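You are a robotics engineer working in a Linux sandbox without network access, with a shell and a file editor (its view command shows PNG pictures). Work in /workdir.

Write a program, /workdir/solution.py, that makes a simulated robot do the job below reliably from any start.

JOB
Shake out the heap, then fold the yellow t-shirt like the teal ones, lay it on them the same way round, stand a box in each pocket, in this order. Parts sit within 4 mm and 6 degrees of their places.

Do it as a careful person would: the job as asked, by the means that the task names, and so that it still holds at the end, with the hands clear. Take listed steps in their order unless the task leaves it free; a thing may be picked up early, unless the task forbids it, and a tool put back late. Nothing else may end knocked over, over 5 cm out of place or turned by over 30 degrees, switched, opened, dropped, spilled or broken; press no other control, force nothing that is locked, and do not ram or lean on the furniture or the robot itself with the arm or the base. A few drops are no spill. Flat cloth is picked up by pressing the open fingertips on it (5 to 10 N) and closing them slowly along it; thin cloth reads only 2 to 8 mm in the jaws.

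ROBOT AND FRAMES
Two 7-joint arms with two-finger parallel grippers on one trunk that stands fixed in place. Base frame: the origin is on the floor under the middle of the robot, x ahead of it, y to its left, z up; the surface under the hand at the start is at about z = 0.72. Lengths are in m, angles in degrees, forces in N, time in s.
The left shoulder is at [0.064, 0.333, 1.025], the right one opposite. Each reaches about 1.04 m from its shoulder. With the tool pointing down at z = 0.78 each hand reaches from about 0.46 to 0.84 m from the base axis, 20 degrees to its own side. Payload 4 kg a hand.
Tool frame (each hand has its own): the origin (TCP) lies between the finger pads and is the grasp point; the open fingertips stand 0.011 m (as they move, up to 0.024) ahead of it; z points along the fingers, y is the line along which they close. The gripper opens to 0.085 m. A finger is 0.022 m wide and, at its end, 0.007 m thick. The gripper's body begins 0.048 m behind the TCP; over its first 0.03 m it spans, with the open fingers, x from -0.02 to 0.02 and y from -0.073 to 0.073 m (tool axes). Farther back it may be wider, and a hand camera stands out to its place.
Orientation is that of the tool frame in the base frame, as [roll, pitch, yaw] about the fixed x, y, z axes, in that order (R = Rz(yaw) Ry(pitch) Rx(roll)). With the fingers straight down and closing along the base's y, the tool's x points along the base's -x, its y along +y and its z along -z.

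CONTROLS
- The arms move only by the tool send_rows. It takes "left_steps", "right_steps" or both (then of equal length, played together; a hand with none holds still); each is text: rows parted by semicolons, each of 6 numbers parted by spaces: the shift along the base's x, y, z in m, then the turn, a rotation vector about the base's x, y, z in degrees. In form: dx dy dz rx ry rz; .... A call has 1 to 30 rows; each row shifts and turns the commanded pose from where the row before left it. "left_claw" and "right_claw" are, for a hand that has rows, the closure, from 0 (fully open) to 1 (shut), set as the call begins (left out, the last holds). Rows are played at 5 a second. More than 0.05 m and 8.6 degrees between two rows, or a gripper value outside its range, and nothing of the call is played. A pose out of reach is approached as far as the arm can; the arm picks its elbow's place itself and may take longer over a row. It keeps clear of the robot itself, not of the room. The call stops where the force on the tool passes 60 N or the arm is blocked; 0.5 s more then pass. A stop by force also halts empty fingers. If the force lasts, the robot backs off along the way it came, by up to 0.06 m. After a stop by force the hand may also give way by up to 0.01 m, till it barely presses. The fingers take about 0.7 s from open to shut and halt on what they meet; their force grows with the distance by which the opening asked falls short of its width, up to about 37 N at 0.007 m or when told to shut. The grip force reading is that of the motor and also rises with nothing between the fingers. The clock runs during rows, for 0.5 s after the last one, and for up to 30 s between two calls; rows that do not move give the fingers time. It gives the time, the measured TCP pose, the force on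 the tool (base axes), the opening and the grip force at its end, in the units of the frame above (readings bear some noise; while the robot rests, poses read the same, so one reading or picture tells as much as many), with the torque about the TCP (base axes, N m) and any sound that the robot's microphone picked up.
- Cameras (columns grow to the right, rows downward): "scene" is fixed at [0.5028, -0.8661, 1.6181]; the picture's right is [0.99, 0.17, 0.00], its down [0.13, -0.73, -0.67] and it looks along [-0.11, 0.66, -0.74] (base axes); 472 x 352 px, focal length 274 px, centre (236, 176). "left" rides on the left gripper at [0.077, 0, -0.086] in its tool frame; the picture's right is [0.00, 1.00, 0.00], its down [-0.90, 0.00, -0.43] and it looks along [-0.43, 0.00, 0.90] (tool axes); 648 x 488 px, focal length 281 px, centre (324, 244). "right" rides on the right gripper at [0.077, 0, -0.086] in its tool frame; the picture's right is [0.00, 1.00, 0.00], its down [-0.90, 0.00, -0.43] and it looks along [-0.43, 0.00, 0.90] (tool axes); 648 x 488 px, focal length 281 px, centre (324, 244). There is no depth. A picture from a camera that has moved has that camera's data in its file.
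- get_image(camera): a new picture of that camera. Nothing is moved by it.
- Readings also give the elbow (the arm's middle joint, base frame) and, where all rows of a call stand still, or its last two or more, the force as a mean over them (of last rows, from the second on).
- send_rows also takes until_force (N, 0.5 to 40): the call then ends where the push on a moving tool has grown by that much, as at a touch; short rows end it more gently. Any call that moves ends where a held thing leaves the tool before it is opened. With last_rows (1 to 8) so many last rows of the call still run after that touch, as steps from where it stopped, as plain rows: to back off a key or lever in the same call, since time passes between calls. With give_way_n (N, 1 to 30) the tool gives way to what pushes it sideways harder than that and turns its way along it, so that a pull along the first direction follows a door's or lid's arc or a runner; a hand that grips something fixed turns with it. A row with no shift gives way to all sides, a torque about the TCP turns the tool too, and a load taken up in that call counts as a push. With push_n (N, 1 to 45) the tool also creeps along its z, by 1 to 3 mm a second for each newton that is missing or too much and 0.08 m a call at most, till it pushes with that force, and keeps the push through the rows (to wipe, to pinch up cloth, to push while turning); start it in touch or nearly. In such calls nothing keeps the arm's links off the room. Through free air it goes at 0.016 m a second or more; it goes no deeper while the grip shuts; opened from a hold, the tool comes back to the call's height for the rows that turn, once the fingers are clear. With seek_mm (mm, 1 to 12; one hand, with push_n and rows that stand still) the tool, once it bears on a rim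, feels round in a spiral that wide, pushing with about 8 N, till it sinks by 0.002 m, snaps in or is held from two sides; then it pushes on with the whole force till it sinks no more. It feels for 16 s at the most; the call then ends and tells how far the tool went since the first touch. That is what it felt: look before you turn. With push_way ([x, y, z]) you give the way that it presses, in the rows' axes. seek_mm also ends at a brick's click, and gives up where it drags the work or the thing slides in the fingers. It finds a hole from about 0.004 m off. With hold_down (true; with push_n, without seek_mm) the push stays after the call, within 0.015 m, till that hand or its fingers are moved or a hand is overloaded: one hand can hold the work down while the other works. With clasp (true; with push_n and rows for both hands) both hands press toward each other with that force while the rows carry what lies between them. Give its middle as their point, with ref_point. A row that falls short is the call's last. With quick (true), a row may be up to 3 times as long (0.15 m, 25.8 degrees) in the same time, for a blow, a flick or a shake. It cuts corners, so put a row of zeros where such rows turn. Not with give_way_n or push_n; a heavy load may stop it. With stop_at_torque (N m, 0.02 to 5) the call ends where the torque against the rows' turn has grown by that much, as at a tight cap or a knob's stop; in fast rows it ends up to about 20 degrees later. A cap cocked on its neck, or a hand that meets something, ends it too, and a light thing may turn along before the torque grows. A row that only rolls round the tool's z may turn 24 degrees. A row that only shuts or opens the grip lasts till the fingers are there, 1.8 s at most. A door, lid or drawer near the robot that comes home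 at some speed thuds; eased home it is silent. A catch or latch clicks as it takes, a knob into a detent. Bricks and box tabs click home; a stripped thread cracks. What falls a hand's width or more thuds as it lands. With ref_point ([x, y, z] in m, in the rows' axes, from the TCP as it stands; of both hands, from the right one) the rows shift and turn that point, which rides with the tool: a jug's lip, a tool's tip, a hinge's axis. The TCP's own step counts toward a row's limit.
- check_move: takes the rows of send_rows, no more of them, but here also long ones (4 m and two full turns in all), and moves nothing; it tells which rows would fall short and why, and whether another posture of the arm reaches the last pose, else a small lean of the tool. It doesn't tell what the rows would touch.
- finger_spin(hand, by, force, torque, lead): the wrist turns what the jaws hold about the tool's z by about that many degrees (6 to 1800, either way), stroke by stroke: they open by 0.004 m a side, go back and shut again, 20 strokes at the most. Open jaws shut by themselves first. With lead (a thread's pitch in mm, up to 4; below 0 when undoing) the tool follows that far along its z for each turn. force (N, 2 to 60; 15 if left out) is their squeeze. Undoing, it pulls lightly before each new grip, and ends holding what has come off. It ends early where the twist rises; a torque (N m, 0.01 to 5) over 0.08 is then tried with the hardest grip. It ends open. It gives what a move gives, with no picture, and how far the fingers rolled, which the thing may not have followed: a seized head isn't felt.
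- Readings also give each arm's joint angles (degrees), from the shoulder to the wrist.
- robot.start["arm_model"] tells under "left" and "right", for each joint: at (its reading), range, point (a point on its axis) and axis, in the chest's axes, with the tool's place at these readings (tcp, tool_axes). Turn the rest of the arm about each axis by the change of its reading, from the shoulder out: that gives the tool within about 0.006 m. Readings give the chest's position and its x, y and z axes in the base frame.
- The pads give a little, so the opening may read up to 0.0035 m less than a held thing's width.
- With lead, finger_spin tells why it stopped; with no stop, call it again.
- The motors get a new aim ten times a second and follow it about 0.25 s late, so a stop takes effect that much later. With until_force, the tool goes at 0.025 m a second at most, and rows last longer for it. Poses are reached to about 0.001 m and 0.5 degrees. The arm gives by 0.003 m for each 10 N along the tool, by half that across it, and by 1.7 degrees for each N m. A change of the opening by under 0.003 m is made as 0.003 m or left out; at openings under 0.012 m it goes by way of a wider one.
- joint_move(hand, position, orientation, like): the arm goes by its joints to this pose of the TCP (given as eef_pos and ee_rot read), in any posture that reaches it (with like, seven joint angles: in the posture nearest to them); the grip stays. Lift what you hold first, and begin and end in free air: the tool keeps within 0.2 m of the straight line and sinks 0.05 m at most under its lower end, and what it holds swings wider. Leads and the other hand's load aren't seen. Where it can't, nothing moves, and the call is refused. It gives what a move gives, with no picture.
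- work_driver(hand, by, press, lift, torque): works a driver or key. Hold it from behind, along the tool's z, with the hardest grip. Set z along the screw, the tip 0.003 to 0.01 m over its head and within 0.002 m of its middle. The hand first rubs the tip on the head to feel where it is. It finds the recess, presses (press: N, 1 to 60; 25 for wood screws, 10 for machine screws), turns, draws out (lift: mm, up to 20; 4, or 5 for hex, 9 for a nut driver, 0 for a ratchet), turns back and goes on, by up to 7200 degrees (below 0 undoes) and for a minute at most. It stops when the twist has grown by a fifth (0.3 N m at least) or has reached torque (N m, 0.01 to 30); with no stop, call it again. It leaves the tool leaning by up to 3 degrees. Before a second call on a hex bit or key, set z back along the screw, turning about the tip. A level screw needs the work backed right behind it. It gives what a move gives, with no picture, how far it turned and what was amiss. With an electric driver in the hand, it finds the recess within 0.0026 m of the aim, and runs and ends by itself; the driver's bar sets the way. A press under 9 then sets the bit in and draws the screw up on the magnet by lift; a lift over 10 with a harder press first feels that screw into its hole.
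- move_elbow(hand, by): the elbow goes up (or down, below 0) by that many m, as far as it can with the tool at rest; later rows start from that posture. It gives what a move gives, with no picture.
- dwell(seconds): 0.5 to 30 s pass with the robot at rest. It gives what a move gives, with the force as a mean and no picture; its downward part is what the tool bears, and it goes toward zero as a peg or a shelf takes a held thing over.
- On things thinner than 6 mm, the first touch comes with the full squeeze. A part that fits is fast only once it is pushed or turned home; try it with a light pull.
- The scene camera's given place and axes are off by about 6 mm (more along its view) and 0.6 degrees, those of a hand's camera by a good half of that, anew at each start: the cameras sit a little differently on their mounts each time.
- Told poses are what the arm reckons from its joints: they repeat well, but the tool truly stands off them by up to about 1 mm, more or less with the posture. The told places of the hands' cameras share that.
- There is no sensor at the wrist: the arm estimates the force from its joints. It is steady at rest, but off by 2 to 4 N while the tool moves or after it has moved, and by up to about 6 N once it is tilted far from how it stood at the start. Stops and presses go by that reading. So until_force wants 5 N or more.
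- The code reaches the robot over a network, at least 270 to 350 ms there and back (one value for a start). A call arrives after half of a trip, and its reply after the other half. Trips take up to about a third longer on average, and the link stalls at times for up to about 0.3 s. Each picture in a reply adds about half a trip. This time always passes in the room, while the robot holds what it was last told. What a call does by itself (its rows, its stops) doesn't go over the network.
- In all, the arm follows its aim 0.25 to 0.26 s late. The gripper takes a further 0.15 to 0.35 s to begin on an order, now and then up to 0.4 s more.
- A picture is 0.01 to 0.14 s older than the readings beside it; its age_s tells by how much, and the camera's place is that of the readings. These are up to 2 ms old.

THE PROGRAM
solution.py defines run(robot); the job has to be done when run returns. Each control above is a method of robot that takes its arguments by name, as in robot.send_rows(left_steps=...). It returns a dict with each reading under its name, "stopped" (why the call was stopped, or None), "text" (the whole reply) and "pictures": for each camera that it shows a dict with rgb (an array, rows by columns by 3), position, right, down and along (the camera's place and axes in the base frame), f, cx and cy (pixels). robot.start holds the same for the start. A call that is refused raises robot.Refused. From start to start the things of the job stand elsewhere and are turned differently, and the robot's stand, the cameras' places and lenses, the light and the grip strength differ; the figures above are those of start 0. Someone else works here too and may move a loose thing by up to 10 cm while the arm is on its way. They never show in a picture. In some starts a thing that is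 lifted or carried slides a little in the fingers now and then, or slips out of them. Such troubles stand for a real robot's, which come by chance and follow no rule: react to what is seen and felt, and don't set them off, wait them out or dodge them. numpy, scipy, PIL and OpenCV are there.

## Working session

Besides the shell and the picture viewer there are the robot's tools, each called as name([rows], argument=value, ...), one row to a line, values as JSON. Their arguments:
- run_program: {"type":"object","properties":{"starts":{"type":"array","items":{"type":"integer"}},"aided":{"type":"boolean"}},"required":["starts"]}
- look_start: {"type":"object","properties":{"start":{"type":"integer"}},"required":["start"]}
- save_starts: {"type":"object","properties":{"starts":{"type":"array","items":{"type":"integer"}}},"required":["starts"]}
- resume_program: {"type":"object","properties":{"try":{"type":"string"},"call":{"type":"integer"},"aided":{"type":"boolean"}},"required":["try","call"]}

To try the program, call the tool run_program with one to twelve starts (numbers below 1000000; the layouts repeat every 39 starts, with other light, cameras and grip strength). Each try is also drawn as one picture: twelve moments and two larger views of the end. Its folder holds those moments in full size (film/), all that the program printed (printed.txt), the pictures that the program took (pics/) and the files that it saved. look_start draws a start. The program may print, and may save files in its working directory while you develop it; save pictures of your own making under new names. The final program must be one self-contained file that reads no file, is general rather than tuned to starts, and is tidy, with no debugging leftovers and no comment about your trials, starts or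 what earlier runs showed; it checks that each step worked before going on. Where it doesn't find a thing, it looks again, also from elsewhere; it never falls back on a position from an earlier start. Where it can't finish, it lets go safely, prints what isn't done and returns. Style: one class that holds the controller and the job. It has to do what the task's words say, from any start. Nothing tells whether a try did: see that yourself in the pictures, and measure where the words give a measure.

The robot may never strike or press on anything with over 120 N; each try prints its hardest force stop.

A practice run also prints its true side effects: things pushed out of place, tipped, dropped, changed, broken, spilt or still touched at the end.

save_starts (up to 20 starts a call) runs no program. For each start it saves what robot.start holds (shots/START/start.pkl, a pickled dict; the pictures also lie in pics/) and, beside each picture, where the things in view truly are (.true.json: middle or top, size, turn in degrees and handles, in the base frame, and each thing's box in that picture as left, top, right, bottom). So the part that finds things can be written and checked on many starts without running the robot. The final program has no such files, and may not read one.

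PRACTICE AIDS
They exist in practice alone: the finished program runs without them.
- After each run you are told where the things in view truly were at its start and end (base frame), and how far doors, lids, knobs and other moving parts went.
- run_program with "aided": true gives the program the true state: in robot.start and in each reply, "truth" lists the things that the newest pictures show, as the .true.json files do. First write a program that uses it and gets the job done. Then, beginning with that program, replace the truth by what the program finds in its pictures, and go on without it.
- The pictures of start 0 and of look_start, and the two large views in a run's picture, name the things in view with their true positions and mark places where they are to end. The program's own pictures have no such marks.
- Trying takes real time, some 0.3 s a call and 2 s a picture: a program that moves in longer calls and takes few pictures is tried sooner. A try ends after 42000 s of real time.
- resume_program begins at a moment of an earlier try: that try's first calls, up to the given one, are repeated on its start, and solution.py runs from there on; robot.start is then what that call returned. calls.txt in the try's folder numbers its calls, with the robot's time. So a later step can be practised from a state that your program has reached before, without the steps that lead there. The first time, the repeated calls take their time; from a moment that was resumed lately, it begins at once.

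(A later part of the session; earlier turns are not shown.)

```bash
cd /workdir/dev; cat src/b_cloth.py
```

```text
    # ------------------------------------------------------------------ looking about

    def look(self, target, offset, yaw=180, hand="right"):
        """A picture of the target by a hand's camera, from about that offset and at about that yaw.
        No two looks are from quite the same place, so that glare never hides a thing for long."""
        offset = offset + np.r_[self.chance.uniform(-0.02, 0.02, 2), 0]
        grids = np.meshgrid(np.arange(30, 331, 15.0), np.arange(-45, 46, 5.0), np.arange(-60, 46, 5.0), [0, 0.04, 0.08, 0.14])
        *angles, drawn = (g.ravel() for g in grids)
        angles = np.transpose(angles)
        axes = self.frame(angles)
        camera = target + offset + drawn[:, None] * self.unit(self.at(SHOULDER[hand] + 0.45 * X - target, 0) + 1e-6)
        ray = ((target - camera)[:, None] @ axes)[:, 0]
        down, across = np.degrees(np.arctan2(ray[:, :2], ray[:, 2:])).T
        tcp = camera - axes @ CAMERA
        cost = (10 * self.strain(hand, tcp, axes) + abs(down + 8) + 0.4 * abs(across) + 300 * drawn
                + 0.15 * abs(angles[:, 0] - yaw) + 0.2 * np.hypot(angles[:, 1], angles[:, 2])
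                + 0.3 * self.rearing(hand, tcp, axes) + self.crowding(hand, tcp, axes, self.pose(OTHER[hand])))
        self.stand({hand: np.c_[tcp, angles][np.argmin(cost)]})
        return self.picture(hand)

    def find_pile(self, near, distance):
        """Finds the teal pile's middle, and the way that its collars point, away from the print."""
        for shift in (0 * X, 0.12 * X, -0.1 * X, 0.22 * Y, -0.22 * Y):
            self.stand({"right": self.view_pose("right", near + shift, distance, 6)})
            pile = self.patch(self.picture("right"), self.is_teal, self.at(near, PILE_TOP - 0.008), half=0.7, least=0.02)
            if pile and pile.whole:
                badge = pile.points[pile.colour[:, 0] > pile.colour[:, 1]]
                pile = self.rectangle(pile, pile.centre - badge.mean(0) if len(badge) > 30 else X)
                self.pile, self.collar = self.at(pile.origin, PILE_TOP), pile.up
                self.note(f"pile {self.pile.round(3)} {self.azimuth(pile.up):.1f} {pile.length:.3f} {pile.width:.3f}")
                return
        raise self.Failed("the teal pile is not to be seen")

    def survey(self):
        """Finds the pile, and from it the clear table on its left where the shirt is worked."""
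        ahead = np.array([0.54, SHOULDER["right"][1], TABLE])
        self.swing_to("left", self.view_pose("left", ahead * [1, -1, 1], 0.6))
        self.swing_to("right", self.view_pose("right", ahead, 0.6, 6))
        self.find_pile(ahead, 0.6)
        front = self.pile[0] - 0.255
        self.near = float(np.clip(0.31, front + 0.005, front + 0.04))
        self.area = np.array([self.near + 0.22, np.clip(0.15, self.pile[1] + 0.4, self.pile[1] + 0.45), TABLE])

    def parked(self, hand):
        if hand == "right":
            return self.view_pose(hand, self.pile, 0.42, 6)
        place = np.array([0.42, self.area[1] + 0.42, 1.05])
        return self.plan(hand, [(place, -Z)], self.azimuth(place - SHOULDER[hand]) + 90)[0]

    def make_way(self):
        """Takes the right arm to where the left one can reach over the tray."""
        self.stand({"right": self.view_pose("right", self.pile - [0.06, 0.32, 0], 0.42, 6)})

    def see_shirt(self, level=0.003, near=None):
        """The shirt from above, with its edges taken to lie at that level over the table.
        Looks where it should be, then round about, and centres it."""
        spots = [self.area + shift for shift in (0 * X, 0.15 * X + 0.25 * Y, -0.1 * X + 0.25 * Y, -0.45 * Y)]
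        if near is not None:
            spots.insert(0, self.at(near, TABLE))
        for _ in range(8):
            spot = spots.pop(0)
            hand = "left" if spot[1] > self.pile[1] + 0.2 else "right"
            self.stand({hand: self.view_pose(hand, spot, 0.58), OTHER[hand]: self.parked(OTHER[hand])})
            shirt = self.patch(self.picture(hand), self.is_yellow, spot + level * Z, half=0.7)
            if shirt and shirt.whole and np.linalg.norm(shirt.centre - spot) < 0.16:
                return shirt
            if shirt:
                spots.insert(0, self.at(shirt.centre, TABLE))
            if not spots:
                break
        raise self.Failed("the yellow shirt is not to be seen")

    # ------------------------------------------------------------------ handling cloth

    def pinch(self, plans, inward, opening=0.035, level=TABLE, thickness=0):
        """Presses the open fingertips on the cloth at each plan's first pose and shuts them, and again
        farther in where they catch nothing, or less than the thickness of all its layers.
        Over the tray, where the cloth may lie at any height, the hand feels its way down."""
        hands = list(plans)
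        for attempt in range(3):
            poses, openings = {}, dict.fromkeys(hands, opening)
            for h in hands:
                poses[h] = plans[h][0] + np.r_[0.006 * attempt * inward[h], 0, 0, 0]
                poses[h][2] = level + 0.0015 - 0.0008 * attempt + self.finger_drop(self.frame(poses[h][3:]), opening)
            if attempt:
                self.jaws(openings)
            if min(abs(pose[1] - self.pile[1]) for pose in poses.values()) < 0.14:
                self.go({h: [self.raised(poses[h], 0.11)] for h in hands}, openings)
                self.move({h: [poses[h]] for h in hands}, step=0.005, until_force=7)
            else:
                above = {h: np.clip((self.pose(h) - poses[h])[2], 0.02, 0.08) for h in hands}
                self.go({h: [self.raised(poses[h], z) for z in (above[h], 0.01, 0.003, 0)] for h in hands}, openings)
            self.note("press")
            self.jaws(dict.fromkeys(hands, 0))
            self.move({h: [self.shifted(h, 0.012 * Z)] for h in hands}, rest=1)
            self.note("pinched")
            hands = [h for h in hands if not self.holds(h) or attempt == 0 and self.gap(h) < thickness]
            if not hands:
                return
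        raise self.Failed("the fingers did not catch the cloth")

    def holds(self, hand):
        return 0.0011 < self.gap(hand) < 0.028

    def carry(self, ways, **options):
        self.go(ways, **options)
        if not all(self.holds(h) for h in ways):
            raise self.Failed("the cloth slipped from the fingers")

    def release(self, strokes, rise=0.004, draw=2):
        """Opens, strokes each edge down the given way, draws the fingers on out of its layers, and rises."""
        self.jaws(dict.fromkeys(strokes, 0.03))
        self.go({h: [self.eased(h, share * stroke + z * Z) for share, z in ((1, rise), (draw, 0.04), (draw, 0.11))]
                 for h, stroke in strokes.items()}, step=0.03)

    def shake(self, hands):
        """Flicks what hangs from the hands up and down, and lets it come to rest."""
        rows = np.outer([1, 0, -1, 0] * 2 + [0] * 3, FLICK)
        if self.send(dict.fromkeys(hands, rows), quick=True) or not all(self.holds(h) for h in hands):
            raise self.Failed("the cloth slipped from the fingers")

    def stretch(self):
        """Draws the hands apart till the cloth between them is taut."""
        self.move({h: [self.shifted(h, 0.03 * SIDE[h] * Y)] for h in HANDS}, step=0.005, until_force=5)
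        self.note("stretch")
        self.carry({h: [self.shifted(h, -0.003 * SIDE[h] * Y)] for h in HANDS})

    def hang_and_drag(self, tip):
        """Lifts the shirt by one tip with the left hand, shakes it, and draws it out leftward along the table."""
        grasp = self.at(tip.place + 0.022 * tip.inward, TABLE)
        line = [(-0.23, 1.23), (-0.20, 1.15), (0.15, 0.80), (0.225, TABLE + 0.015)]
        points = [(grasp, -Z), (self.at(0.75 * grasp + 0.25 * self.area, 1.05), -Z), (self.at(self.area - 0.04 * X, 1.33), -Z)]
        points += [(self.at(self.area + y * Y, z), -Z) for y, z in line]
        plan = self.plan("left", points, self.azimuth(tip.inward) + 90, slack=45)
        if grasp[1] < self.pile[1] + 0.2:
            self.make_way()
        self.pinch({"left": plan}, {"left": tip.inward})
        self.carry({"left": [plan[1], plan[2] - FLICK]})
        self.shake(["left"])
        self.shaken = True
        self.carry({"left": plan[3:]}, step=0.04)
        self.release({"left": 0.01 * Y})

    def hang(self, grasps, height):
        """Lifts the shirt by two (place, inward) grasps at the table's near side, stretches it and shakes it."""
        grasps = dict(zip(HANDS, sorted(grasps, key=lambda grasp: -grasp[0][1])))
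        left, right = (grasps[h][0] for h in HANDS)
        span = np.linalg.norm(left - right) - 0.01
        turn = np.clip(90 - self.azimuth(left - right), -60, 60)
        line = [((left + right)[0] / 4 + self.near / 2, 0.65 * height), (self.near - 0.02 + FLICK[0], height + FLICK[2])]
        plans = {}
        for h in HANDS:
            points = [(np.array([x, self.area[1] + SIDE[h] * span / 2, TABLE + z]), -Z, turn) for x, z in line]
            plans[h] = self.plan(h, [(self.at(grasps[h][0], TABLE), -Z)] + points, -turn, slack=30, camera=SIDE[h] * Y)
        self.pinch(plans, {h: grasps[h][1] for h in HANDS})
        self.carry({h: [plans[h][1], plans[h][2] - FLICK] for h in HANDS})
        self.stretch()
        self.shake(HANDS)
        self.note("hanging")

    def lay(self, line, step=0.04):
        """Takes both hands along a line of (x from the near side, height over the table)."""
        self.carry({h: [self.fit(h, np.array([self.near + x, self.fingertips(h)[1], TABLE + z]), -Z, self.pose(h)[3])[0]
                        for x, z in line] for h in HANDS}, step=step)

    # ------------------------------------------------------------------ shaking out

    def best_tip(self, shirt, hem, face_up, last):
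        """The tip to lift the shirt by: the hem's corner on the wearer's left if that can be told. Else, of the
        first heap, a far corner that sticks out, and later one that has hung lowest and so is a single layer."""
        def merit(tip):
            beyond_reach = 0.01 * max(self.fit("left", self.at(tip.place, TABLE), -Z, 180)[1] - 45, 0)
            if hem:
                return tip.place @ ((-hem.across if face_up else hem.across) - hem.up) - beyond_reach
            sharp = 0.0004 * (80 - max(tip.angle, 80))
            if self.shaken:
                return sharp - tip.place @ (Y if last == "drag" else X) + self.chance.uniform(0, 0.05) - beyond_reach
            return sharp + np.linalg.norm(tip.place - shirt.centre) + 0.12 * tip.place[0]

        return max(self.tips(shirt), key=merit)

    def tips(self, shirt):
        sharp = self.corners(shirt)
        return sharp if len(sharp) > 1 else self.corners(shirt, bluntest=179)

    def lay_by_ends(self, shirt, way):
        """Hangs the shirt by its outermost tip one way and by the tip opposite that, which should be the
        sleeves, and lays it down away from the robot. The hands back up as they land, so that the collar,
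        which hangs over, comes to lie outward."""
        tips = self.tips(shirt)
        first = max(tips, key=lambda t: t.place @ way)
        second = max(tips, key=lambda t: np.linalg.norm(t.place - first.place) - 0.27 * way[1] * t.place[0])
        self.hang([(t.place + 0.02 * t.inward, t.inward) for t in (first, second)], 0.40)
        self.lay([(-0.06, 0.33), (0.17, 0.11), (0.24, 0.09)])
        self.lay([(0.24, 0.085), (0.235, 0.06), (0.205, 0.012), (0.25, 0.012)], step=0.025)
        self.release(dict.fromkeys(HANDS, 0 * X))

    def lay_by_hem(self, hem):
        """Hangs the shirt by the hem's corners, so that any tuck falls out, and lays it down toward the robot.
        The hands near each other as they let go, since a taut hem stays on fingers that have got inside it."""
        inward = [self.unit(self.unit(hem.origin - end) + hem.up) for end in hem.ends]
        self.hang([(end + 0.026 * way, way) for end, way in zip(hem.ends, inward)], 0.47)
        self.lay([(0.37, 0.47), (0.4, 0.42), (0.1, 0.06), (0.035, 0.012)])
        self.release({h: -0.022 * X - 0.014 * SIDE[h] * Y for h in HANDS}, draw=1.7)

    def flat_frame(self, shirt, hem, neck):
        """The shirt's frame if its body lies open and square from the hem to the collar, else None."""
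        up = self.unit(neck.origin - hem.origin) if neck else hem.up
        frame = SimpleNamespace(origin=hem.origin, up=up, across=np.cross(Z, up))
        lack = max(BODY_LENGTH + np.interp(abs(u), *NECK_LINE.T) - self.end(shirt, frame, 1, u, 0.005)
                   for u in np.linspace(-0.12, 0.12, 9))
        self.note(f"flat lack={lack:.3f} bent={up @ hem.across:.3f}")
        square = hem.missing < 0.02 and hem.skew < 0.1 and abs(up @ hem.across) < 0.07
        return frame if square and lack < 0.018 and self.body_cover(shirt, hem) > 0.94 else None

    def shake_out(self):
        """Works the shirt till it lies flat on its face, collar away. Returns it, and its frame."""
        done = ["", ""]
        for _ in range(self.v.get("turns", 24)):
            shirt = self.see_shirt()
            hem = self.find_hem(shirt)
            neck = self.find_neck(shirt) if hem else None
            is_open = hem and self.body_cover(shirt, hem) > 0.88
            face_up = is_open and self.print_share(shirt, hem, 0.15, 0.35) > 0.02
            promising = self.shaken and hem and hem.up[0] > 0.8 and not face_up
            drawn_out = done[-1] == "drag" and np.ptp(shirt.outline[:, 1]) > 0.38
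            self.note(f"state {done[2:]} area={shirt.area:.3f} up={face_up} " + (f"neck={neck.rough:.4f} " if neck else "") + (f"miss={hem.missing:.3f} skew={hem.skew:.2f} cover={self.body_cover(shirt, hem):.3f} reach={self.local(shirt.outline, hem)[0].min():.3f} {self.local(shirt.outline, hem)[0].max():.3f}" if hem else ""))
            try:
                if promising and is_open and (frame := self.flat_frame(shirt, hem, neck)):
                    return shirt, frame
                if promising and done[-2:] != ["hem", "hem"]:
                    done.append("hem")
                    self.lay_by_hem(hem)
                elif drawn_out or done[-2:] == ["drag", "ends"] and not hem and shirt.area > 0.06:
                    done.append("ends")
                    self.lay_by_ends(shirt, Y if done[-2] == "drag" else -X)
                else:
                    done.append("drag")
                    self.hang_and_drag(self.best_tip(shirt, hem, face_up, done[-2]))
            except self.Failed as trouble:
                print(trouble)
                self.let_go()
                done.append("failed")
        raise self.Failed("the shirt would not lie flat")

    def let_go(self):
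        """Lowers whatever cloth is still held onto the clear table, opens and rises."""
        holding = [h for h in HANDS if self.holds(h)]
        empty = [h for h in HANDS if h not in holding]
        if empty:
            self.move({h: [self.eased(h, 0.05 * Z), self.parked(h)] for h in empty})
        if holding:
            middle = np.mean([self.fingertips(h) for h in holding], axis=0)
            if middle[2] > TABLE + 0.08:
                shift = self.at(self.area - middle, 0)
                self.move({h: [self.eased(h, shift), self.eased(h, shift + (TABLE + 0.08 - middle[2]) * Z)]
                           for h in holding})
            self.jaws(dict.fromkeys(holding, 0.04))
            self.move({h: [self.eased(h, z * Z - 0.012 * SIDE[h] * Y) for z in (0.02, 0.12)] for h in holding})

    # ------------------------------------------------------------------ folding

    def arc(self, grasp, landing, height, lean, side_lean=0 * X):
        """Fingertip points that turn a flap over from grasp to landing."""
        back = self.unit(self.at(grasp - landing, 0))
        points = []
        for share in np.linspace(0, 1, 9):
            place = grasp + (landing - grasp) * (1 - np.cos(np.pi * share)) / 2 + height * np.sin(np.pi * share) * Z
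            points.append((place, self.unit(self.slant(back, lean * share) + side_lean)))
        return points

    def edge(self, shirt, frame, side, v, band=0.012):
        """How far the outline reaches to one side at the height v."""
        us, vs = self.local(shirt.outline, frame)
        there = abs(vs - v) < band
        if not there.any():
            raise self.Failed("the shirt is not where it was")
        return (side * us[there]).max()

    def end(self, shirt, frame, sign, u, band=0.012):
        """The height v to which the outline reaches toward the collar (sign 1) or the other way (-1), at u."""
        return sign * self.edge(shirt, SimpleNamespace(origin=frame.origin, up=frame.across, across=frame.up), sign, u, band)

    def middle(self, shirt, frame, v):
        return (self.edge(shirt, frame, 1, v) - self.edge(shirt, frame, -1, v)) / 2

    def profile(self, shirt, frame):
        us, vs = self.local(shirt.outline, frame)
        ticks = np.arange(vs.min() + 0.02, vs.max() - 0.01, 0.045)
        self.note(f"v {vs.min():.3f} {vs.max():.3f} u+ {[int(1000 * self.edge(shirt, frame, 1, v)) for v in ticks]} u- {[int(1000 * self.edge(shirt, frame, -1, v)) for v in ticks]}")

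    def fold_side(self, shirt, frame, side):
        """Turns one side over by its hem corner and its sleeve. Returns the shirt as it then lies, and its
        frame taken anew from the crease."""
        outward = side * frame.across
        us, vs = self.local(shirt.outline, frame)
        sleeve = min(vs[np.argmax(side * us + 0.35 * vs - 9 * (vs < 0.22))] - 0.008, 0.35)
        arcs = []
        for v, beyond, lands in ((sleeve, 0.004, 0.018 - 0.002 * side), (0.028, 0.009, 0.012)):
            line = FOLD_LINE + beyond + 0.003 * side
            u = self.edge(shirt, frame, side, v, 0.004) - 0.014
            base = self.at(frame.origin + v * frame.up, TABLE)
            arcs.append(self.arc(base + u * outward, base + (2 * line - u + 0.012) * outward + lands * Z,
                                 0.75 * (u - line), 45))
        far, near = HANDS[::side]
        plans = {}
        for h, points in ((far, arcs[0]), (near, arcs[1])) * 2:
            plans[h] = self.plan(h, points, self.azimuth(outward), 60, camera=X, flip=True, rivals=plans.get(OTHER[h]))
        self.go({far: [self.eased(far, 0.2 * Z, plans[far][0])] * 2,
                 near: [self.eased(near, shift, plans[near][0]) for shift in (0.07 * Z - 0.16 * outward, 0.02 * Z)]})
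        self.pinch(plans, dict.fromkeys(HANDS, -outward))
        self.carry({h: plan[1:] for h, plan in plans.items()})
        self.release(dict.fromkeys(HANDS, -0.03 * outward))
        self.go({far: [self.eased(far, 0.14 * Z + 0.22 * side * Y)]})
        shirt = self.see_shirt(0.008, frame.origin + 0.21 * frame.up)
        self.profile(shirt, frame)
        crease = self.fit_line(np.array([frame.origin + v * frame.up + self.edge(shirt, frame, side, v) * outward
                                         for v in np.arange(0.03, 0.38, 0.03)]))
        if crease.rough > 0.012 or abs((crease.middle - frame.origin) @ outward - FOLD_LINE) > 0.035:
            raise self.Failed("the side did not fold straight")
        across = np.cross(Z, crease.way)
        frame = SimpleNamespace(origin=crease.middle - side * FOLD_LINE * across, up=crease.way, across=across)
        frame.origin += self.end(shirt, frame, -1, 0, 0.03) * frame.up
        return shirt, frame

    def fold_half(self, shirt, frame):
        """Turns the collar end over onto the hem, a little short of it, so that the hem bears the collar."""
        plans = {}
        for h in HANDS:
            u, hem_u = (self.middle(shirt, frame, v) + out * SIDE[h] for v, out in ((0.34, 0.068), (0.04, 0.072)))
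            grasp = frame.origin + u * frame.across + (self.end(shirt, frame, 1, u, 0.003) - 0.014) * frame.up
            landing = frame.origin + hem_u * frame.across + 0.045 * frame.up
            points = self.arc(self.at(grasp, TABLE), self.at(landing, TABLE + 0.018), 0.125, 20, -0.12 * SIDE[h] * Y)
            plans[h] = self.plan(h, points, self.azimuth(frame.up), slack=45, camera=SIDE[h] * Y, flip=True)
        self.pinch(plans, dict.fromkeys(HANDS, -frame.up), level=TABLE + 0.001)
        self.carry({h: plan[1:] for h, plan in plans.items()})
        self.note("half")
        self.release(dict.fromkeys(HANDS, -0.045 * frame.up), rise=0.003, draw=1)
        shirt = self.see_shirt(0.013, frame.origin + 0.11 * frame.up)
        self.profile(shirt, frame)
        return self.packet(shirt, -frame.up, slack=0.003)

    def rectangle(self, patch, up):
        """The smallest rectangle round a patch, as a frame at its middle that points about the way of up."""
        middle, sizes, angle = cv2.minAreaRect(patch.outline[:, :2].astype(np.float32))
        quarters = round((self.azimuth(up) - angle) / 90)
        up = self.way(angle + 90 * quarters)
        return SimpleNamespace(origin=self.at(middle, patch.centre[2]), up=up, across=np.cross(Z, up),
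                               length=sizes[quarters % 2], width=sizes[1 - quarters % 2], filled=patch.area / np.prod(sizes))

    def sticking_out(self, patch, frame):
        """How far the patch reaches beyond the run of any of its four sides."""
        us, vs = self.local(patch.points, frame)
        return max(out.max() - np.median([out[abs(along - x) < 0.004].max(initial=0) for x in np.linspace(-0.07, 0.07, 11)])
                   for out, along in ((vs, us), (-vs, us), (us, vs), (-us, vs)))

    def packet(self, shirt, up, slack):
        """The frame of the folded shirt. It has to be square and of the pile's size, give or take some slack,
        with its print on top and in the middle, and the collar spread out above that."""
        packet = self.rectangle(shirt, up)
        badge = self.find_badge(shirt, packet)
        if badge is None:
            raise self.Failed("the shirt's front does not lie smooth on top")
        packet.crease, packet.shoulders = self.end(shirt, packet, -1, badge[0], 0.03), badge[1] + BADGE_TO_SHOULDER
        packet.hem = packet.crease + BADGE_TO_HEM - (badge[1] - packet.crease)
        room = min(self.end(shirt, packet, 1, badge[0] + u) for u in (0.05, -0.05)) - packet.shoulders
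        self.note(f"packet {packet.origin.round(3)} {self.azimuth(packet.up):.0f} L={packet.length:.3f} W={packet.width:.3f} filled={packet.filled:.2f} u={badge[0]:.3f} d={badge[1] - packet.crease:.3f} room={room:.3f} out={self.sticking_out(shirt, packet):.3f}")
        if abs([packet.length, packet.width] - FOLDED).max() > 0.018 + slack:
            raise self.Failed("the folded shirt is not of the pile's size")
        if packet.filled < 0.9 - 3 * slack or self.sticking_out(shirt, packet) > 0.015 + slack:
            raise self.Failed("the folded shirt is not square")
        if abs(badge[0]) > 0.018 + slack or not -0.01 - slack < room < 0.04:
            raise self.Failed("the collar does not lie as it should")
        return packet

    # ------------------------------------------------------------------ laying the shirt on the pile

    def turn_round(self, packet):
        """Presses the open fingertips on the folded shirt and turns it on the table till it lies as the
        teal ones do, where both hands reach it well."""
        turn = self.wrap(self.azimuth(self.collar) - self.azimuth(packet.up))
        start = self.at(packet.origin, TABLE)
        end = np.array([self.near + 0.13, np.clip(0, self.pile[1] + 0.33, self.area[1]), TABLE])
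        hand = "left" if start[1] > 0 else "right"
        options = []
        for way in (turn, turn - 360 * np.sign(turn)):
            for yaw in range(0, 360, 15):
                poses = [np.r_[start + (end - start) * share, yaw + way * share, 0, 0] for share in np.linspace(0, 1, 7)]
                poses = np.array([self.unwound(hand, pose) for pose in poses])
                roll = self.posture(hand, poses[:, :3], self.frame(poses[:, 3:]))[2]
                options.append((abs(way) + abs(roll).max() + 999 * (abs(np.diff(poses[:, 3])).max() > 90), poses))
        poses = min(options, key=lambda option: option[0])[1]
        poses[:, 2] += self.finger_drop(self.frame(poses[0, 3:]), MAX_OPENING) + 0.005
        self.stand({OTHER[hand]: self.parked(OTHER[hand]), hand: self.raised(poses[0], 0.1)})
        self.go({hand: [self.raised(poses[0], 0.025), poses[0]]}, step=0.02)
        self.note(f"spin {self.now[hand + '_wrist_force']}")
        self.go({hand: poses[1:]})
        self.go({hand: [self.eased(hand, 0.12 * Z)]})
        return self.see_shirt(0.013, end)

    def lay_on_pile(self, shirt):
        """Lifts the folded shirt by both shoulders, all layers together, and lays it out over the pile
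        from its crease. The fingers lean outward as they land, so that the edge is not tucked under."""
        packet = self.packet(shirt, self.collar, slack=0.005)
        self.find_pile(self.pile, 0.42)
        turn = self.wrap(self.azimuth(self.collar) - self.azimuth(packet.up))
        if abs(turn) > 30:
            raise self.Failed("the shirt did not turn round")
        middle = self.middle(shirt, packet, 0.04)
        edges = {h: min(self.end(shirt, packet, 1, middle + 0.067 * SIDE[h], 0.006), packet.hem + 0.003) for h in HANDS}
        opening = max(max(edges.values()) - packet.shoulders, 0.008) + 0.04
        plans = {}
        for h in HANDS:
            u, splay = 0.067 * SIDE[h], -0.12 * SIDE[h] * Y
            v = edges[h] + 0.002 - opening / 2
            hang = v - opening / 2 - packet.crease
            grasp = self.at(packet.origin + (middle + u) * packet.across + v * packet.up, TABLE)
            foot = self.pile - packet.length / 2 * self.collar + (u - 0.002) * np.cross(Z, self.collar)
            points = [(grasp, splay - Z), (grasp - 0.3 * hang * packet.up + 0.6 * hang * Z, splay - Z),
                      (self.at(grasp - 0.6 * hang * packet.up, PILE_TOP + hang + 0.06), splay - Z)]
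            end = hang + 0.006
            for x, z, share in ((0, hang + 0.06, 0), (0, hang + 0.012, 0), (0.5 * hang, 0.78 * hang, 0.5),
                                (end - 0.012, 0.052, 1), (end - 0.012, 0.028, 1), (end - 0.006, 0.013, 1), (end, 0.013, 1)):
                points.append((foot + x * self.collar + z * Z, splay + self.slant(self.collar, 18 * share), turn))
            plans[h] = self.plan(h, points, self.azimuth(packet.up), slack=30, camera=SIDE[h] * Y)
        self.pinch(plans, dict.fromkeys(HANDS, -packet.up), opening, level=TABLE + 0.002, thickness=0.0045)
        self.carry({h: plans[h][1:4] for h in HANDS}, step=0.035, rest=4)
        self.carry({h: plans[h][4:7] for h in HANDS}, step=0.025)
        self.carry({h: plans[h][7:] for h in HANDS}, step=0.015)
        self.note("laid")
        self.release(dict.fromkeys(HANDS, 0.045 * self.collar), rise=0.012, draw=1)

    def check_pile(self, slack):
        """The shirt has to lie neatly folded on the teal ones, edge over edge and the same way round."""
        self.stand({h: self.parked(h) for h in HANDS})
        picture = self.picture("right")
        shirt = self.patch(picture, self.is_yellow, self.pile + 0.013 * Z, half=0.4)
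        if shirt is None or self.patch(picture, self.is_teal, self.pile, half=0.3):
            raise self.Failed("the shirt does not cover the pile")
        us, vs = self.local(shirt.outline, SimpleNamespace(origin=self.pile, up=self.collar, across=np.cross(Z, self.collar)))
        off = np.array([vs.max(), -vs.min(), us.max(), -us.min()]) - np.repeat(FOLDED, 2) / 2
        self.note(f"on pile {(off * 1e3).round()}")
        self.show()
        turn = self.wrap(self.azimuth(self.packet(shirt, self.collar, slack).up) - self.azimuth(self.collar))
        if abs(off).max() > 0.018 + slack or off[2:].sum() > 0.023 + slack or abs(turn) > 6 + 300 * slack:
            raise self.Failed("the shirt does not lie square on the pile")

    def fold_and_lay(self):
        """Shakes the shirt out, folds it and lays it on the pile. Begins again if that comes out untidy."""
        for _ in range(self.v.get("rounds", 5)):
            shirt, frame = self.shake_out()
            try:
                self.profile(shirt, frame)
                for side in (1, -1):
                    shirt, frame = self.fold_side(shirt, frame, side)
                self.lay_on_pile(self.turn_round(self.fold_half(shirt, frame)))
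                self.check_pile(slack=0.001)
                return
            except self.Failed as trouble:
                print(trouble)
                self.let_go()
        raise self.Failed("the shirt could not be folded and laid neatly")

    def show(self):
        self.go({"left": [self.fit("left", self.pile + [0, 0.24, 0.06], self.slant(-Y, 63), 90)[0]]})
        self.picture("left")
        self.go({"left": [self.parked("left")]})
```

```bash
cd /workdir/dev; cat src/c_see.py | head -5; grep -n "def " src/c_see.py src/d_boxes.py; cat src/z_dev.py; cat src/x11.py; cat mk.sh; cat ed.py; cat st.py fv.py
```

```text
    # ------------------------------------------------------------------ measuring pockets and boxes

    @staticmethod
    def read(image, pixels):
src/c_see.py:5:    def read(image, pixels):
src/c_see.py:10:    def in_view(picture, pixels, rows=CLEAR_ROWS):
src/c_see.py:13:    def edge_pixels(self, picture, points, along, inside):
src/c_see.py:20:    def fit_edges(self, pictures, shade, model, spread, reaches):
src/c_see.py:33:            def misses(c):
src/c_see.py:42:    def pockets(self, block):
src/c_see.py:47:    def upright(yaw):
src/c_see.py:50:    def rim_edges(self, picture, block):
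src/c_see.py:63:    def refit_block(self, pictures, block, spread, reaches):
src/c_see.py:68:    def find_block(self, picture, near, yaw):
src/c_see.py:73:        def beside(image, offset):
src/c_see.py:86:    def box_edges(self, picture, centre, axes, rows=CLEAR_ROWS):
src/c_see.py:100:    def refit_box(self, pictures, box, spread, reaches=(6, 4, 2, 2), rows=CLEAR_ROWS):
src/c_see.py:102:        def moved(change):
src/c_see.py:111:    def resting(self, yaws, tilts=(90,)):
src/c_see.py:116:    def find_box(self, pictures, foot):
src/c_see.py:140:    def top_sign(self, pictures, box):
src/c_see.py:156:    def orange(self, pictures, points):
src/d_boxes.py:4:    def calibrate(self, hand, block, spread, views):
src/d_boxes.py:18:    def calibrate_cameras(self):
src/d_boxes.py:36:    def see_pockets(self):
src/d_boxes.py:51:    def seat(self, block, pocket, turn=0):
src/d_boxes.py:56:    def sits(self, pictures, pocket):
src/d_boxes.py:67:    def mismatch(box, other):
src/d_boxes.py:72:    def ground(self, seated):
src/d_boxes.py:83:    def loose(self, pictures, ground):
src/d_boxes.py:93:    def survey_boxes(self, pictures, ground):
src/d_boxes.py:103:    def see_box(self, foot, ground):
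src/d_boxes.py:112:    def tool_for(self, box, grasp):
src/d_boxes.py:116:    def grasps(self):
src/d_boxes.py:125:    def hand_points(self, openings):
src/d_boxes.py:134:    def sagging(self, tcp, axes):
src/d_boxes.py:141:    def hindrance(self, box, grasps, play, heights):
src/d_boxes.py:150:    def resting_places(self, heights):
src/d_boxes.py:163:    def height_map(self, box, covered, ground):
src/d_boxes.py:170:        def heights(points):
src/d_boxes.py:176:    def plan_box(self, box, heights, seated):
src/d_boxes.py:198:    def aloft(pose):
src/d_boxes.py:201:    def see_held(self, picture, grasp):
src/d_boxes.py:216:    def feel_down(self, pose, force=7):
src/d_boxes.py:224:    def take_box(self, box, grasp):
src/d_boxes.py:246:    def route(self, goal, grasp, heights):
src/d_boxes.py:259:    def corner_first(self, seat, grasp):
src/d_boxes.py:276:    def put_box(self, goal, grasp):
src/d_boxes.py:278:        def over(height):
src/d_boxes.py:310:    def at_least(pose, z):
src/d_boxes.py:313:    def free_box(self, grasp):
src/d_boxes.py:318:    def move_box(self, grasp, goal, box, heights):
src/d_boxes.py:335:    def is_seated(self, box):
src/d_boxes.py:339:    def fill_pockets(self):
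src/d_boxes.py:363:    def work(self):

import time
_LOG=open('log.txt','w')
def print(*a):
    _LOG.write(' '.join(str(x) for x in a)+'\n'); _LOG.flush()
KEYS={(-0.047, 0.536): 0, (0.01, 0.445): 1, (0.2, 0.506): 2, (0.042, 0.401): 3, (0.012, 0.524): 4, (0.072, 0.533): 5, (-0.071, 0.522): 6, (-0.01, 0.455): 7, (0.005, 0.472): 8, (0.039, 0.489): 9, (0.009, 0.47): 10, (0.063, 0.451): 11, (0.074, 0.523): 12, (0.065, 0.47): 13, (-0.041, 0.434): 14, (0.039, 0.44): 15, (-0.017, 0.471): 16, (0.019, 0.491): 17, (-0.008, 0.472): 18, (0.05, 0.449): 19, (0.041, 0.488): 20, (-0.079, 0.208): 21, (-0.003, 0.499): 22, (0.087, 0.497): 23, (0.002, 0.47): 24, (0.026, 0.421): 25, (-0.032, 0.334): 26, (0.015, 0.464): 27, (0.08, 0.499): 28, (0.066, 0.458): 29, (-0.003, 0.545): 30, (-0.051, 0.468): 31, (0.115, 0.452): 32, (0.021, 0.519): 33, (0.071, 0.527): 34, (0.058, 0.494): 35, (0.021, 0.497): 36, (-0.029, 0.523): 37, (0.0, 0.448): 38}
class Spy:
    def __init__(s,r): s.r=r; s.start=r.start; s.Refused=r.Refused; s.n=0; s.cloth=True; s.truth=r.start.get('truth')
    def __getattr__(s,k):
        def f(**a):
            s.n+=1; o=getattr(s.r,k)(**a)
            if k=='get_image':
                s.truth=o.get('truth'); T=[t for t in s.truth or [] if t['name'].startswith('yellow')]
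                T and s.cloth and print('  #%d pic'%s.n,a['camera'],'open',T[0]['lies_open'],'top',T[0]['top_z'],'mid',T[0]['centre'],'size',np.linalg.norm(np.diff(np.array(T[0]['corners'])[:3,:2],axis=0),axis=1).round(3),'neck',T[0]['neck'],*([T[0]['corners']] if T[0]['top_z']>.78 and T[0]['lies_open']>.22 else []))
            else:
                odd=[q[:60] for q in o if 'out of reach' in q or 'short' in q]
                if odd or o['stopped'] and 'as was asked' not in o['stopped']: print('  #%d !!'%s.n,odd,(o['stopped'] or '')[:90],*[np.round(o[h+'_joint angles']).astype(int).tolist() for h in HANDS])
            return o
        return f
class Dev(Job):
    def fill_pockets(s): s.robot.cloth=False; Job.fill_pockets(s); s.robot.cloth=True
    def peek(s,c='left'): print('  #%d peek'%(s.robot.n+1)); s.robot.get_image(camera=c)
    def note(s,tag):
        o=s.now; print('#%d t=%.0f'%(s.robot.n,o['time']),tag,*['| %s %s F%s gap %.4f j%s'%(h[0],np.round(s.pose(h)*[1e3,1e3,1e3,1,1,1]).astype(int).tolist(),np.round(o[h+'_wrist_force']).astype(int).tolist(),o[h+'_finger_gap'],np.round(o[h+'_joint angles'][2::2]+o[h+'_joint angles'][5:6]).astype(int).tolist()) for h in HANDS if o[h+'_finger_gap']<0.075])
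    def held(s,prior,box,grasp):
        import pickle
        T=[t for t in s.robot.truth or [] if t['name']=='wafer cube box']; q=min(T,key=lambda q:np.linalg.norm(q['centre']-box.centre)) if T else None
        s.dump=getattr(s,'dump',[])+[dict(n=s.robot.n,prior=prior,box=box,grasp=SimpleNamespace(**vars(grasp)),pose=s.pose('right'),true=q,mount=s.mount['right'],block=s.block)]; pickle.dump(s.dump,open('held.pkl','wb'))
        R=s.frame(s.pose('right')[3:])
        s.note(f"held {((box.centre-prior.centre)@R*1e3).round(1)} {Rotation.from_matrix(R.T@box.axes@prior.axes.T@R).as_rotvec(degrees=True).round(0)} {box.share:.2f} "+(f"err {((box.centre-q['centre'])@R*1e3).round(1)} tilt {np.degrees(np.arccos(box.axes[2,2])):.0f}/{q['tilt']}" if q else ''))
    def report(s,box,cost,grasp,goal):
        T=[t for t in s.robot.truth or [] if t['name']=='wafer cube box']; e=''
        if T: q=min(T,key=lambda q:np.linalg.norm(q['centre']-box.centre)); e='err %s yaw %d truetilt %d'%(((box.centre-q['centre'])*1e3).round(1),s.wrap(s.azimuth(box.axes[:,0])-q['yaw'],180),q['tilt'])
        print('box',box.centre.round(3),'tilt %d share %.2f'%(np.degrees(np.arccos(box.axes[2,2])),box.share),e,'cost %.0f'%cost,*([] if goal is None else [goal.pocket,round(grasp.width,3),*[np.round(s.as_pose(*s.tool_for(b,grasp))*[1e3,1e3,1e3,1,1,1]).astype(int).tolist() for b in (box,goal)]]))
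def which(o): return min(KEYS.items(),key=lambda kv:abs(kv[0][0]-o['left_eef_pos'][1])+abs(kv[0][1]-o['right_eef_pos'][0]))[1]
def resumed(robot,tx,ty,**v):
    j=Dev(Spy(robot)); j.v=v; j.collar=X; j.pile=np.array([tx+0.052,ty+0.003,PILE_TOP]); front=j.pile[0]-0.255
    j.near=float(np.clip(0.31,front+0.005,front+0.04)); j.area=np.array([j.near+.22,np.clip(0.2,j.pile[1]+0.41,j.pile[1]+0.45),TABLE]); return j
def run(robot):
    j=Dev(Spy(robot)); j.v=dict(turns=9,rounds=2); print('real',time.time()); first=[1]
    def check(slack):
        Job.check_pile(j,slack); print('real',time.time())
        if first and first.pop() and (j.pile[1]<-.5 or j.pile[1]>-.1 or j.pile[0]>.65 or j.pile[0]<.48): raise j.Failed('FORCED redo')
    j.check_pile=check; j.work(); j.note('end'); print('real',time.time())
#!/bin/bash
cd /workdir/dev/src; cat "$@" > /workdir/solution.py; python3 -m py_compile /workdir/solution.py
def sub(p,a,b):
    s=open(p).read(); assert s.count(a)==1,(p,a,s.count(a)); open(p,'w').write(s.replace(a,b))
def between(p,a,b,new):
    s=open(p).read(); i=s.index(a); j=s.index(b,i) if b else len(s); open(p,'w').write(s[:i]+new+s[j:])
A,B,C,D,ZD=('/workdir/dev/src/'+n for n in ('a_core.py','b_cloth.py','c_see.py','d_boxes.py','z_dev.py'))
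from off import *
# st.py run starts [skip] [count] [px]: the pictures behind each 'state' line, with the op that followed
import ast,re
J=mod('a_core.py','b_cloth.py').Job(NS(start={})); ims=[]; a=int(sys.argv[3]) if len(sys.argv)>3 else 0; k=int(sys.argv[4]) if len(sys.argv)>4 else 10; n=int(sys.argv[5]) if len(sys.argv)>5 else 196
for s in sys.argv[2].split(','):
    run=f'{sys.argv[1]}_start{s}'; S=shots(run); t=tray(int(s)); L=open(f'../runs/{run}/log.txt').read().split('\n'); r=[]
    idx=[i for i,l in enumerate(L) if ' state ' in l]
    for i,j in list(zip(idx,idx[1:]+[len(L)]))[a:a+k]:
        c=int(L[i].split()[0][1:]); p=pic(J,S[max(q for q in S if q<=c)]); sh=J.patch(p,J.is_yellow,np.array([t[0]+.05,t[1]+.45,.722]),.7)
        im,px=canvas(J,p,sh.centre,.3,.6/n); im=cv2.resize(im,(n,n)); last=re.findall(r"'(\w+)'\]",L[i])
        pr=[l for l in L[i:j] if ' press ' in l][:1]
        for h,x,y in re.findall(r"\| ([lr]) \[(-?\d+), (-?\d+)",pr[0]) if pr else []: cv2.circle(im,px((int(x)/1e3,int(y)/1e3)),4,(0,0,255) if h=='r' else (255,0,0),1)
        cv2.putText(im,f"{s} #{c} {last[0] if last else ''}",(2,12),0,.42,(0,0,200),1); r.append(im)
    ims+=r+[r[0]*0]*(k-len(r))
grid(ims,k)
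from off import *
import re
# fv.py run starts [which round: 0 first, -1 last] : flat, side1, side2, packet, spun, on pile (top), side view
J=mod('a_core.py').Job(NS(start={})); ims=[]; n=int(sys.argv[4]) if len(sys.argv)>4 else 260; which=int(sys.argv[3]) if len(sys.argv)>3 else 0
for s in sys.argv[2].split(','):
    run=f'{sys.argv[1]}_start{s}'; S=shots(run); t=tray(int(s)); L=open(f'../runs/{run}/log.txt').read().split('\n'); r=[]
    near=lambda k,c='':S[min((q for q in S if c in S[q]),key=lambda q:abs(q-k))]
    st=[i for i,l in enumerate(L) if 'flat lack' in l and ' u+ ' in L[i+1]] or [0]; i0=st[which]; L=L[i0:min([i for i,l in enumerate(L) if i>i0 and ' state ' in l]+[len(L)])]
    ks=sorted({int(l.split()[0][1:]) for l in L if ' u+ ' in l or ' packet ' in l})[:5]
    for k in ks:
        p=pic(J,near(k,'left')); sh=J.patch(p,J.is_yellow,np.array([t[0]+0.05,t[1]+0.45,0.722]),0.7); h=.26 if sh.area>.055 else .16
        r.append(cv2.resize(canvas(J,p,sh.centre,h,h/n)[0],(n,n),interpolation=cv2.INTER_AREA))
    r+=[np.zeros((n,n,3),'u1')]*(5-len(r))
    for k in [int(l.split()[0][1:]) for l in L if 'on pile' in l][:1]:
        r.append(cv2.resize(canvas(J,pic(J,near(k,'right')),[t[0]+.057,t[1],.78],.16,.001)[0],(n,n),interpolation=cv2.INTER_AREA))
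        p=pic(J,near(k+2,'left')); c=J.project(p,np.array([t[0]+.057,t[1],.78])); r.append(cv2.resize(cv2.getRectSubPix(p.rgb[:,:,::-1].copy(),(250,250),(float(c[0]),float(c[1]))),(n,n),interpolation=cv2.INTER_AREA))
    r[0]=r[0].copy(); cv2.putText(r[0],s,(2,12),0,.45,(0,0,200),1); ims+=r+[r[0]*0]*(7-len(r))
grid(ims,7)
```

```bash
cd /workdir; ls runs | tail -30; sed -n '/def work/,$p' dev/src/d_boxes.py
```

```text
033_start5
033_start7
033_start9
034_start10
034_start12
034_start13
034_start18
034_start21
034_start24
034_start30
034_start31
034_start34
034_start5
034_start6
034_start7
035_start12
036_start12
037_start12
038_start102
038_start104
038_start110
038_start78
038_start80
038_start84
038_start87
038_start89
038_start90
038_start91
038_start94
038_start99
    def work(self):
        """Does the steps in their order, and makes sure that the shirt still lies as it should at the end."""
        left_to_do = "the shirt and the boxes"
        try:
            self.survey()
            self.calibrate_cameras()
            self.fold_and_lay()
            left_to_do = "the boxes"
            self.fill_pockets()
            left_to_do = "the shirt, which did not stay as it was laid"
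            self.check_pile(slack=0.012)
            print("done")
        except (self.Failed, self.robot.Refused) as trouble:
            print(f"not done: {left_to_do} ({trouble})")
            if self.pile is not None:
                self.let_go()
                self.stand({h: self.parked(h) for h in HANDS})
```

```bash
cd /workdir/dev; python3 fv.py 038 80,110,89,91,104,78 0 250
```

```text
(no output)
```

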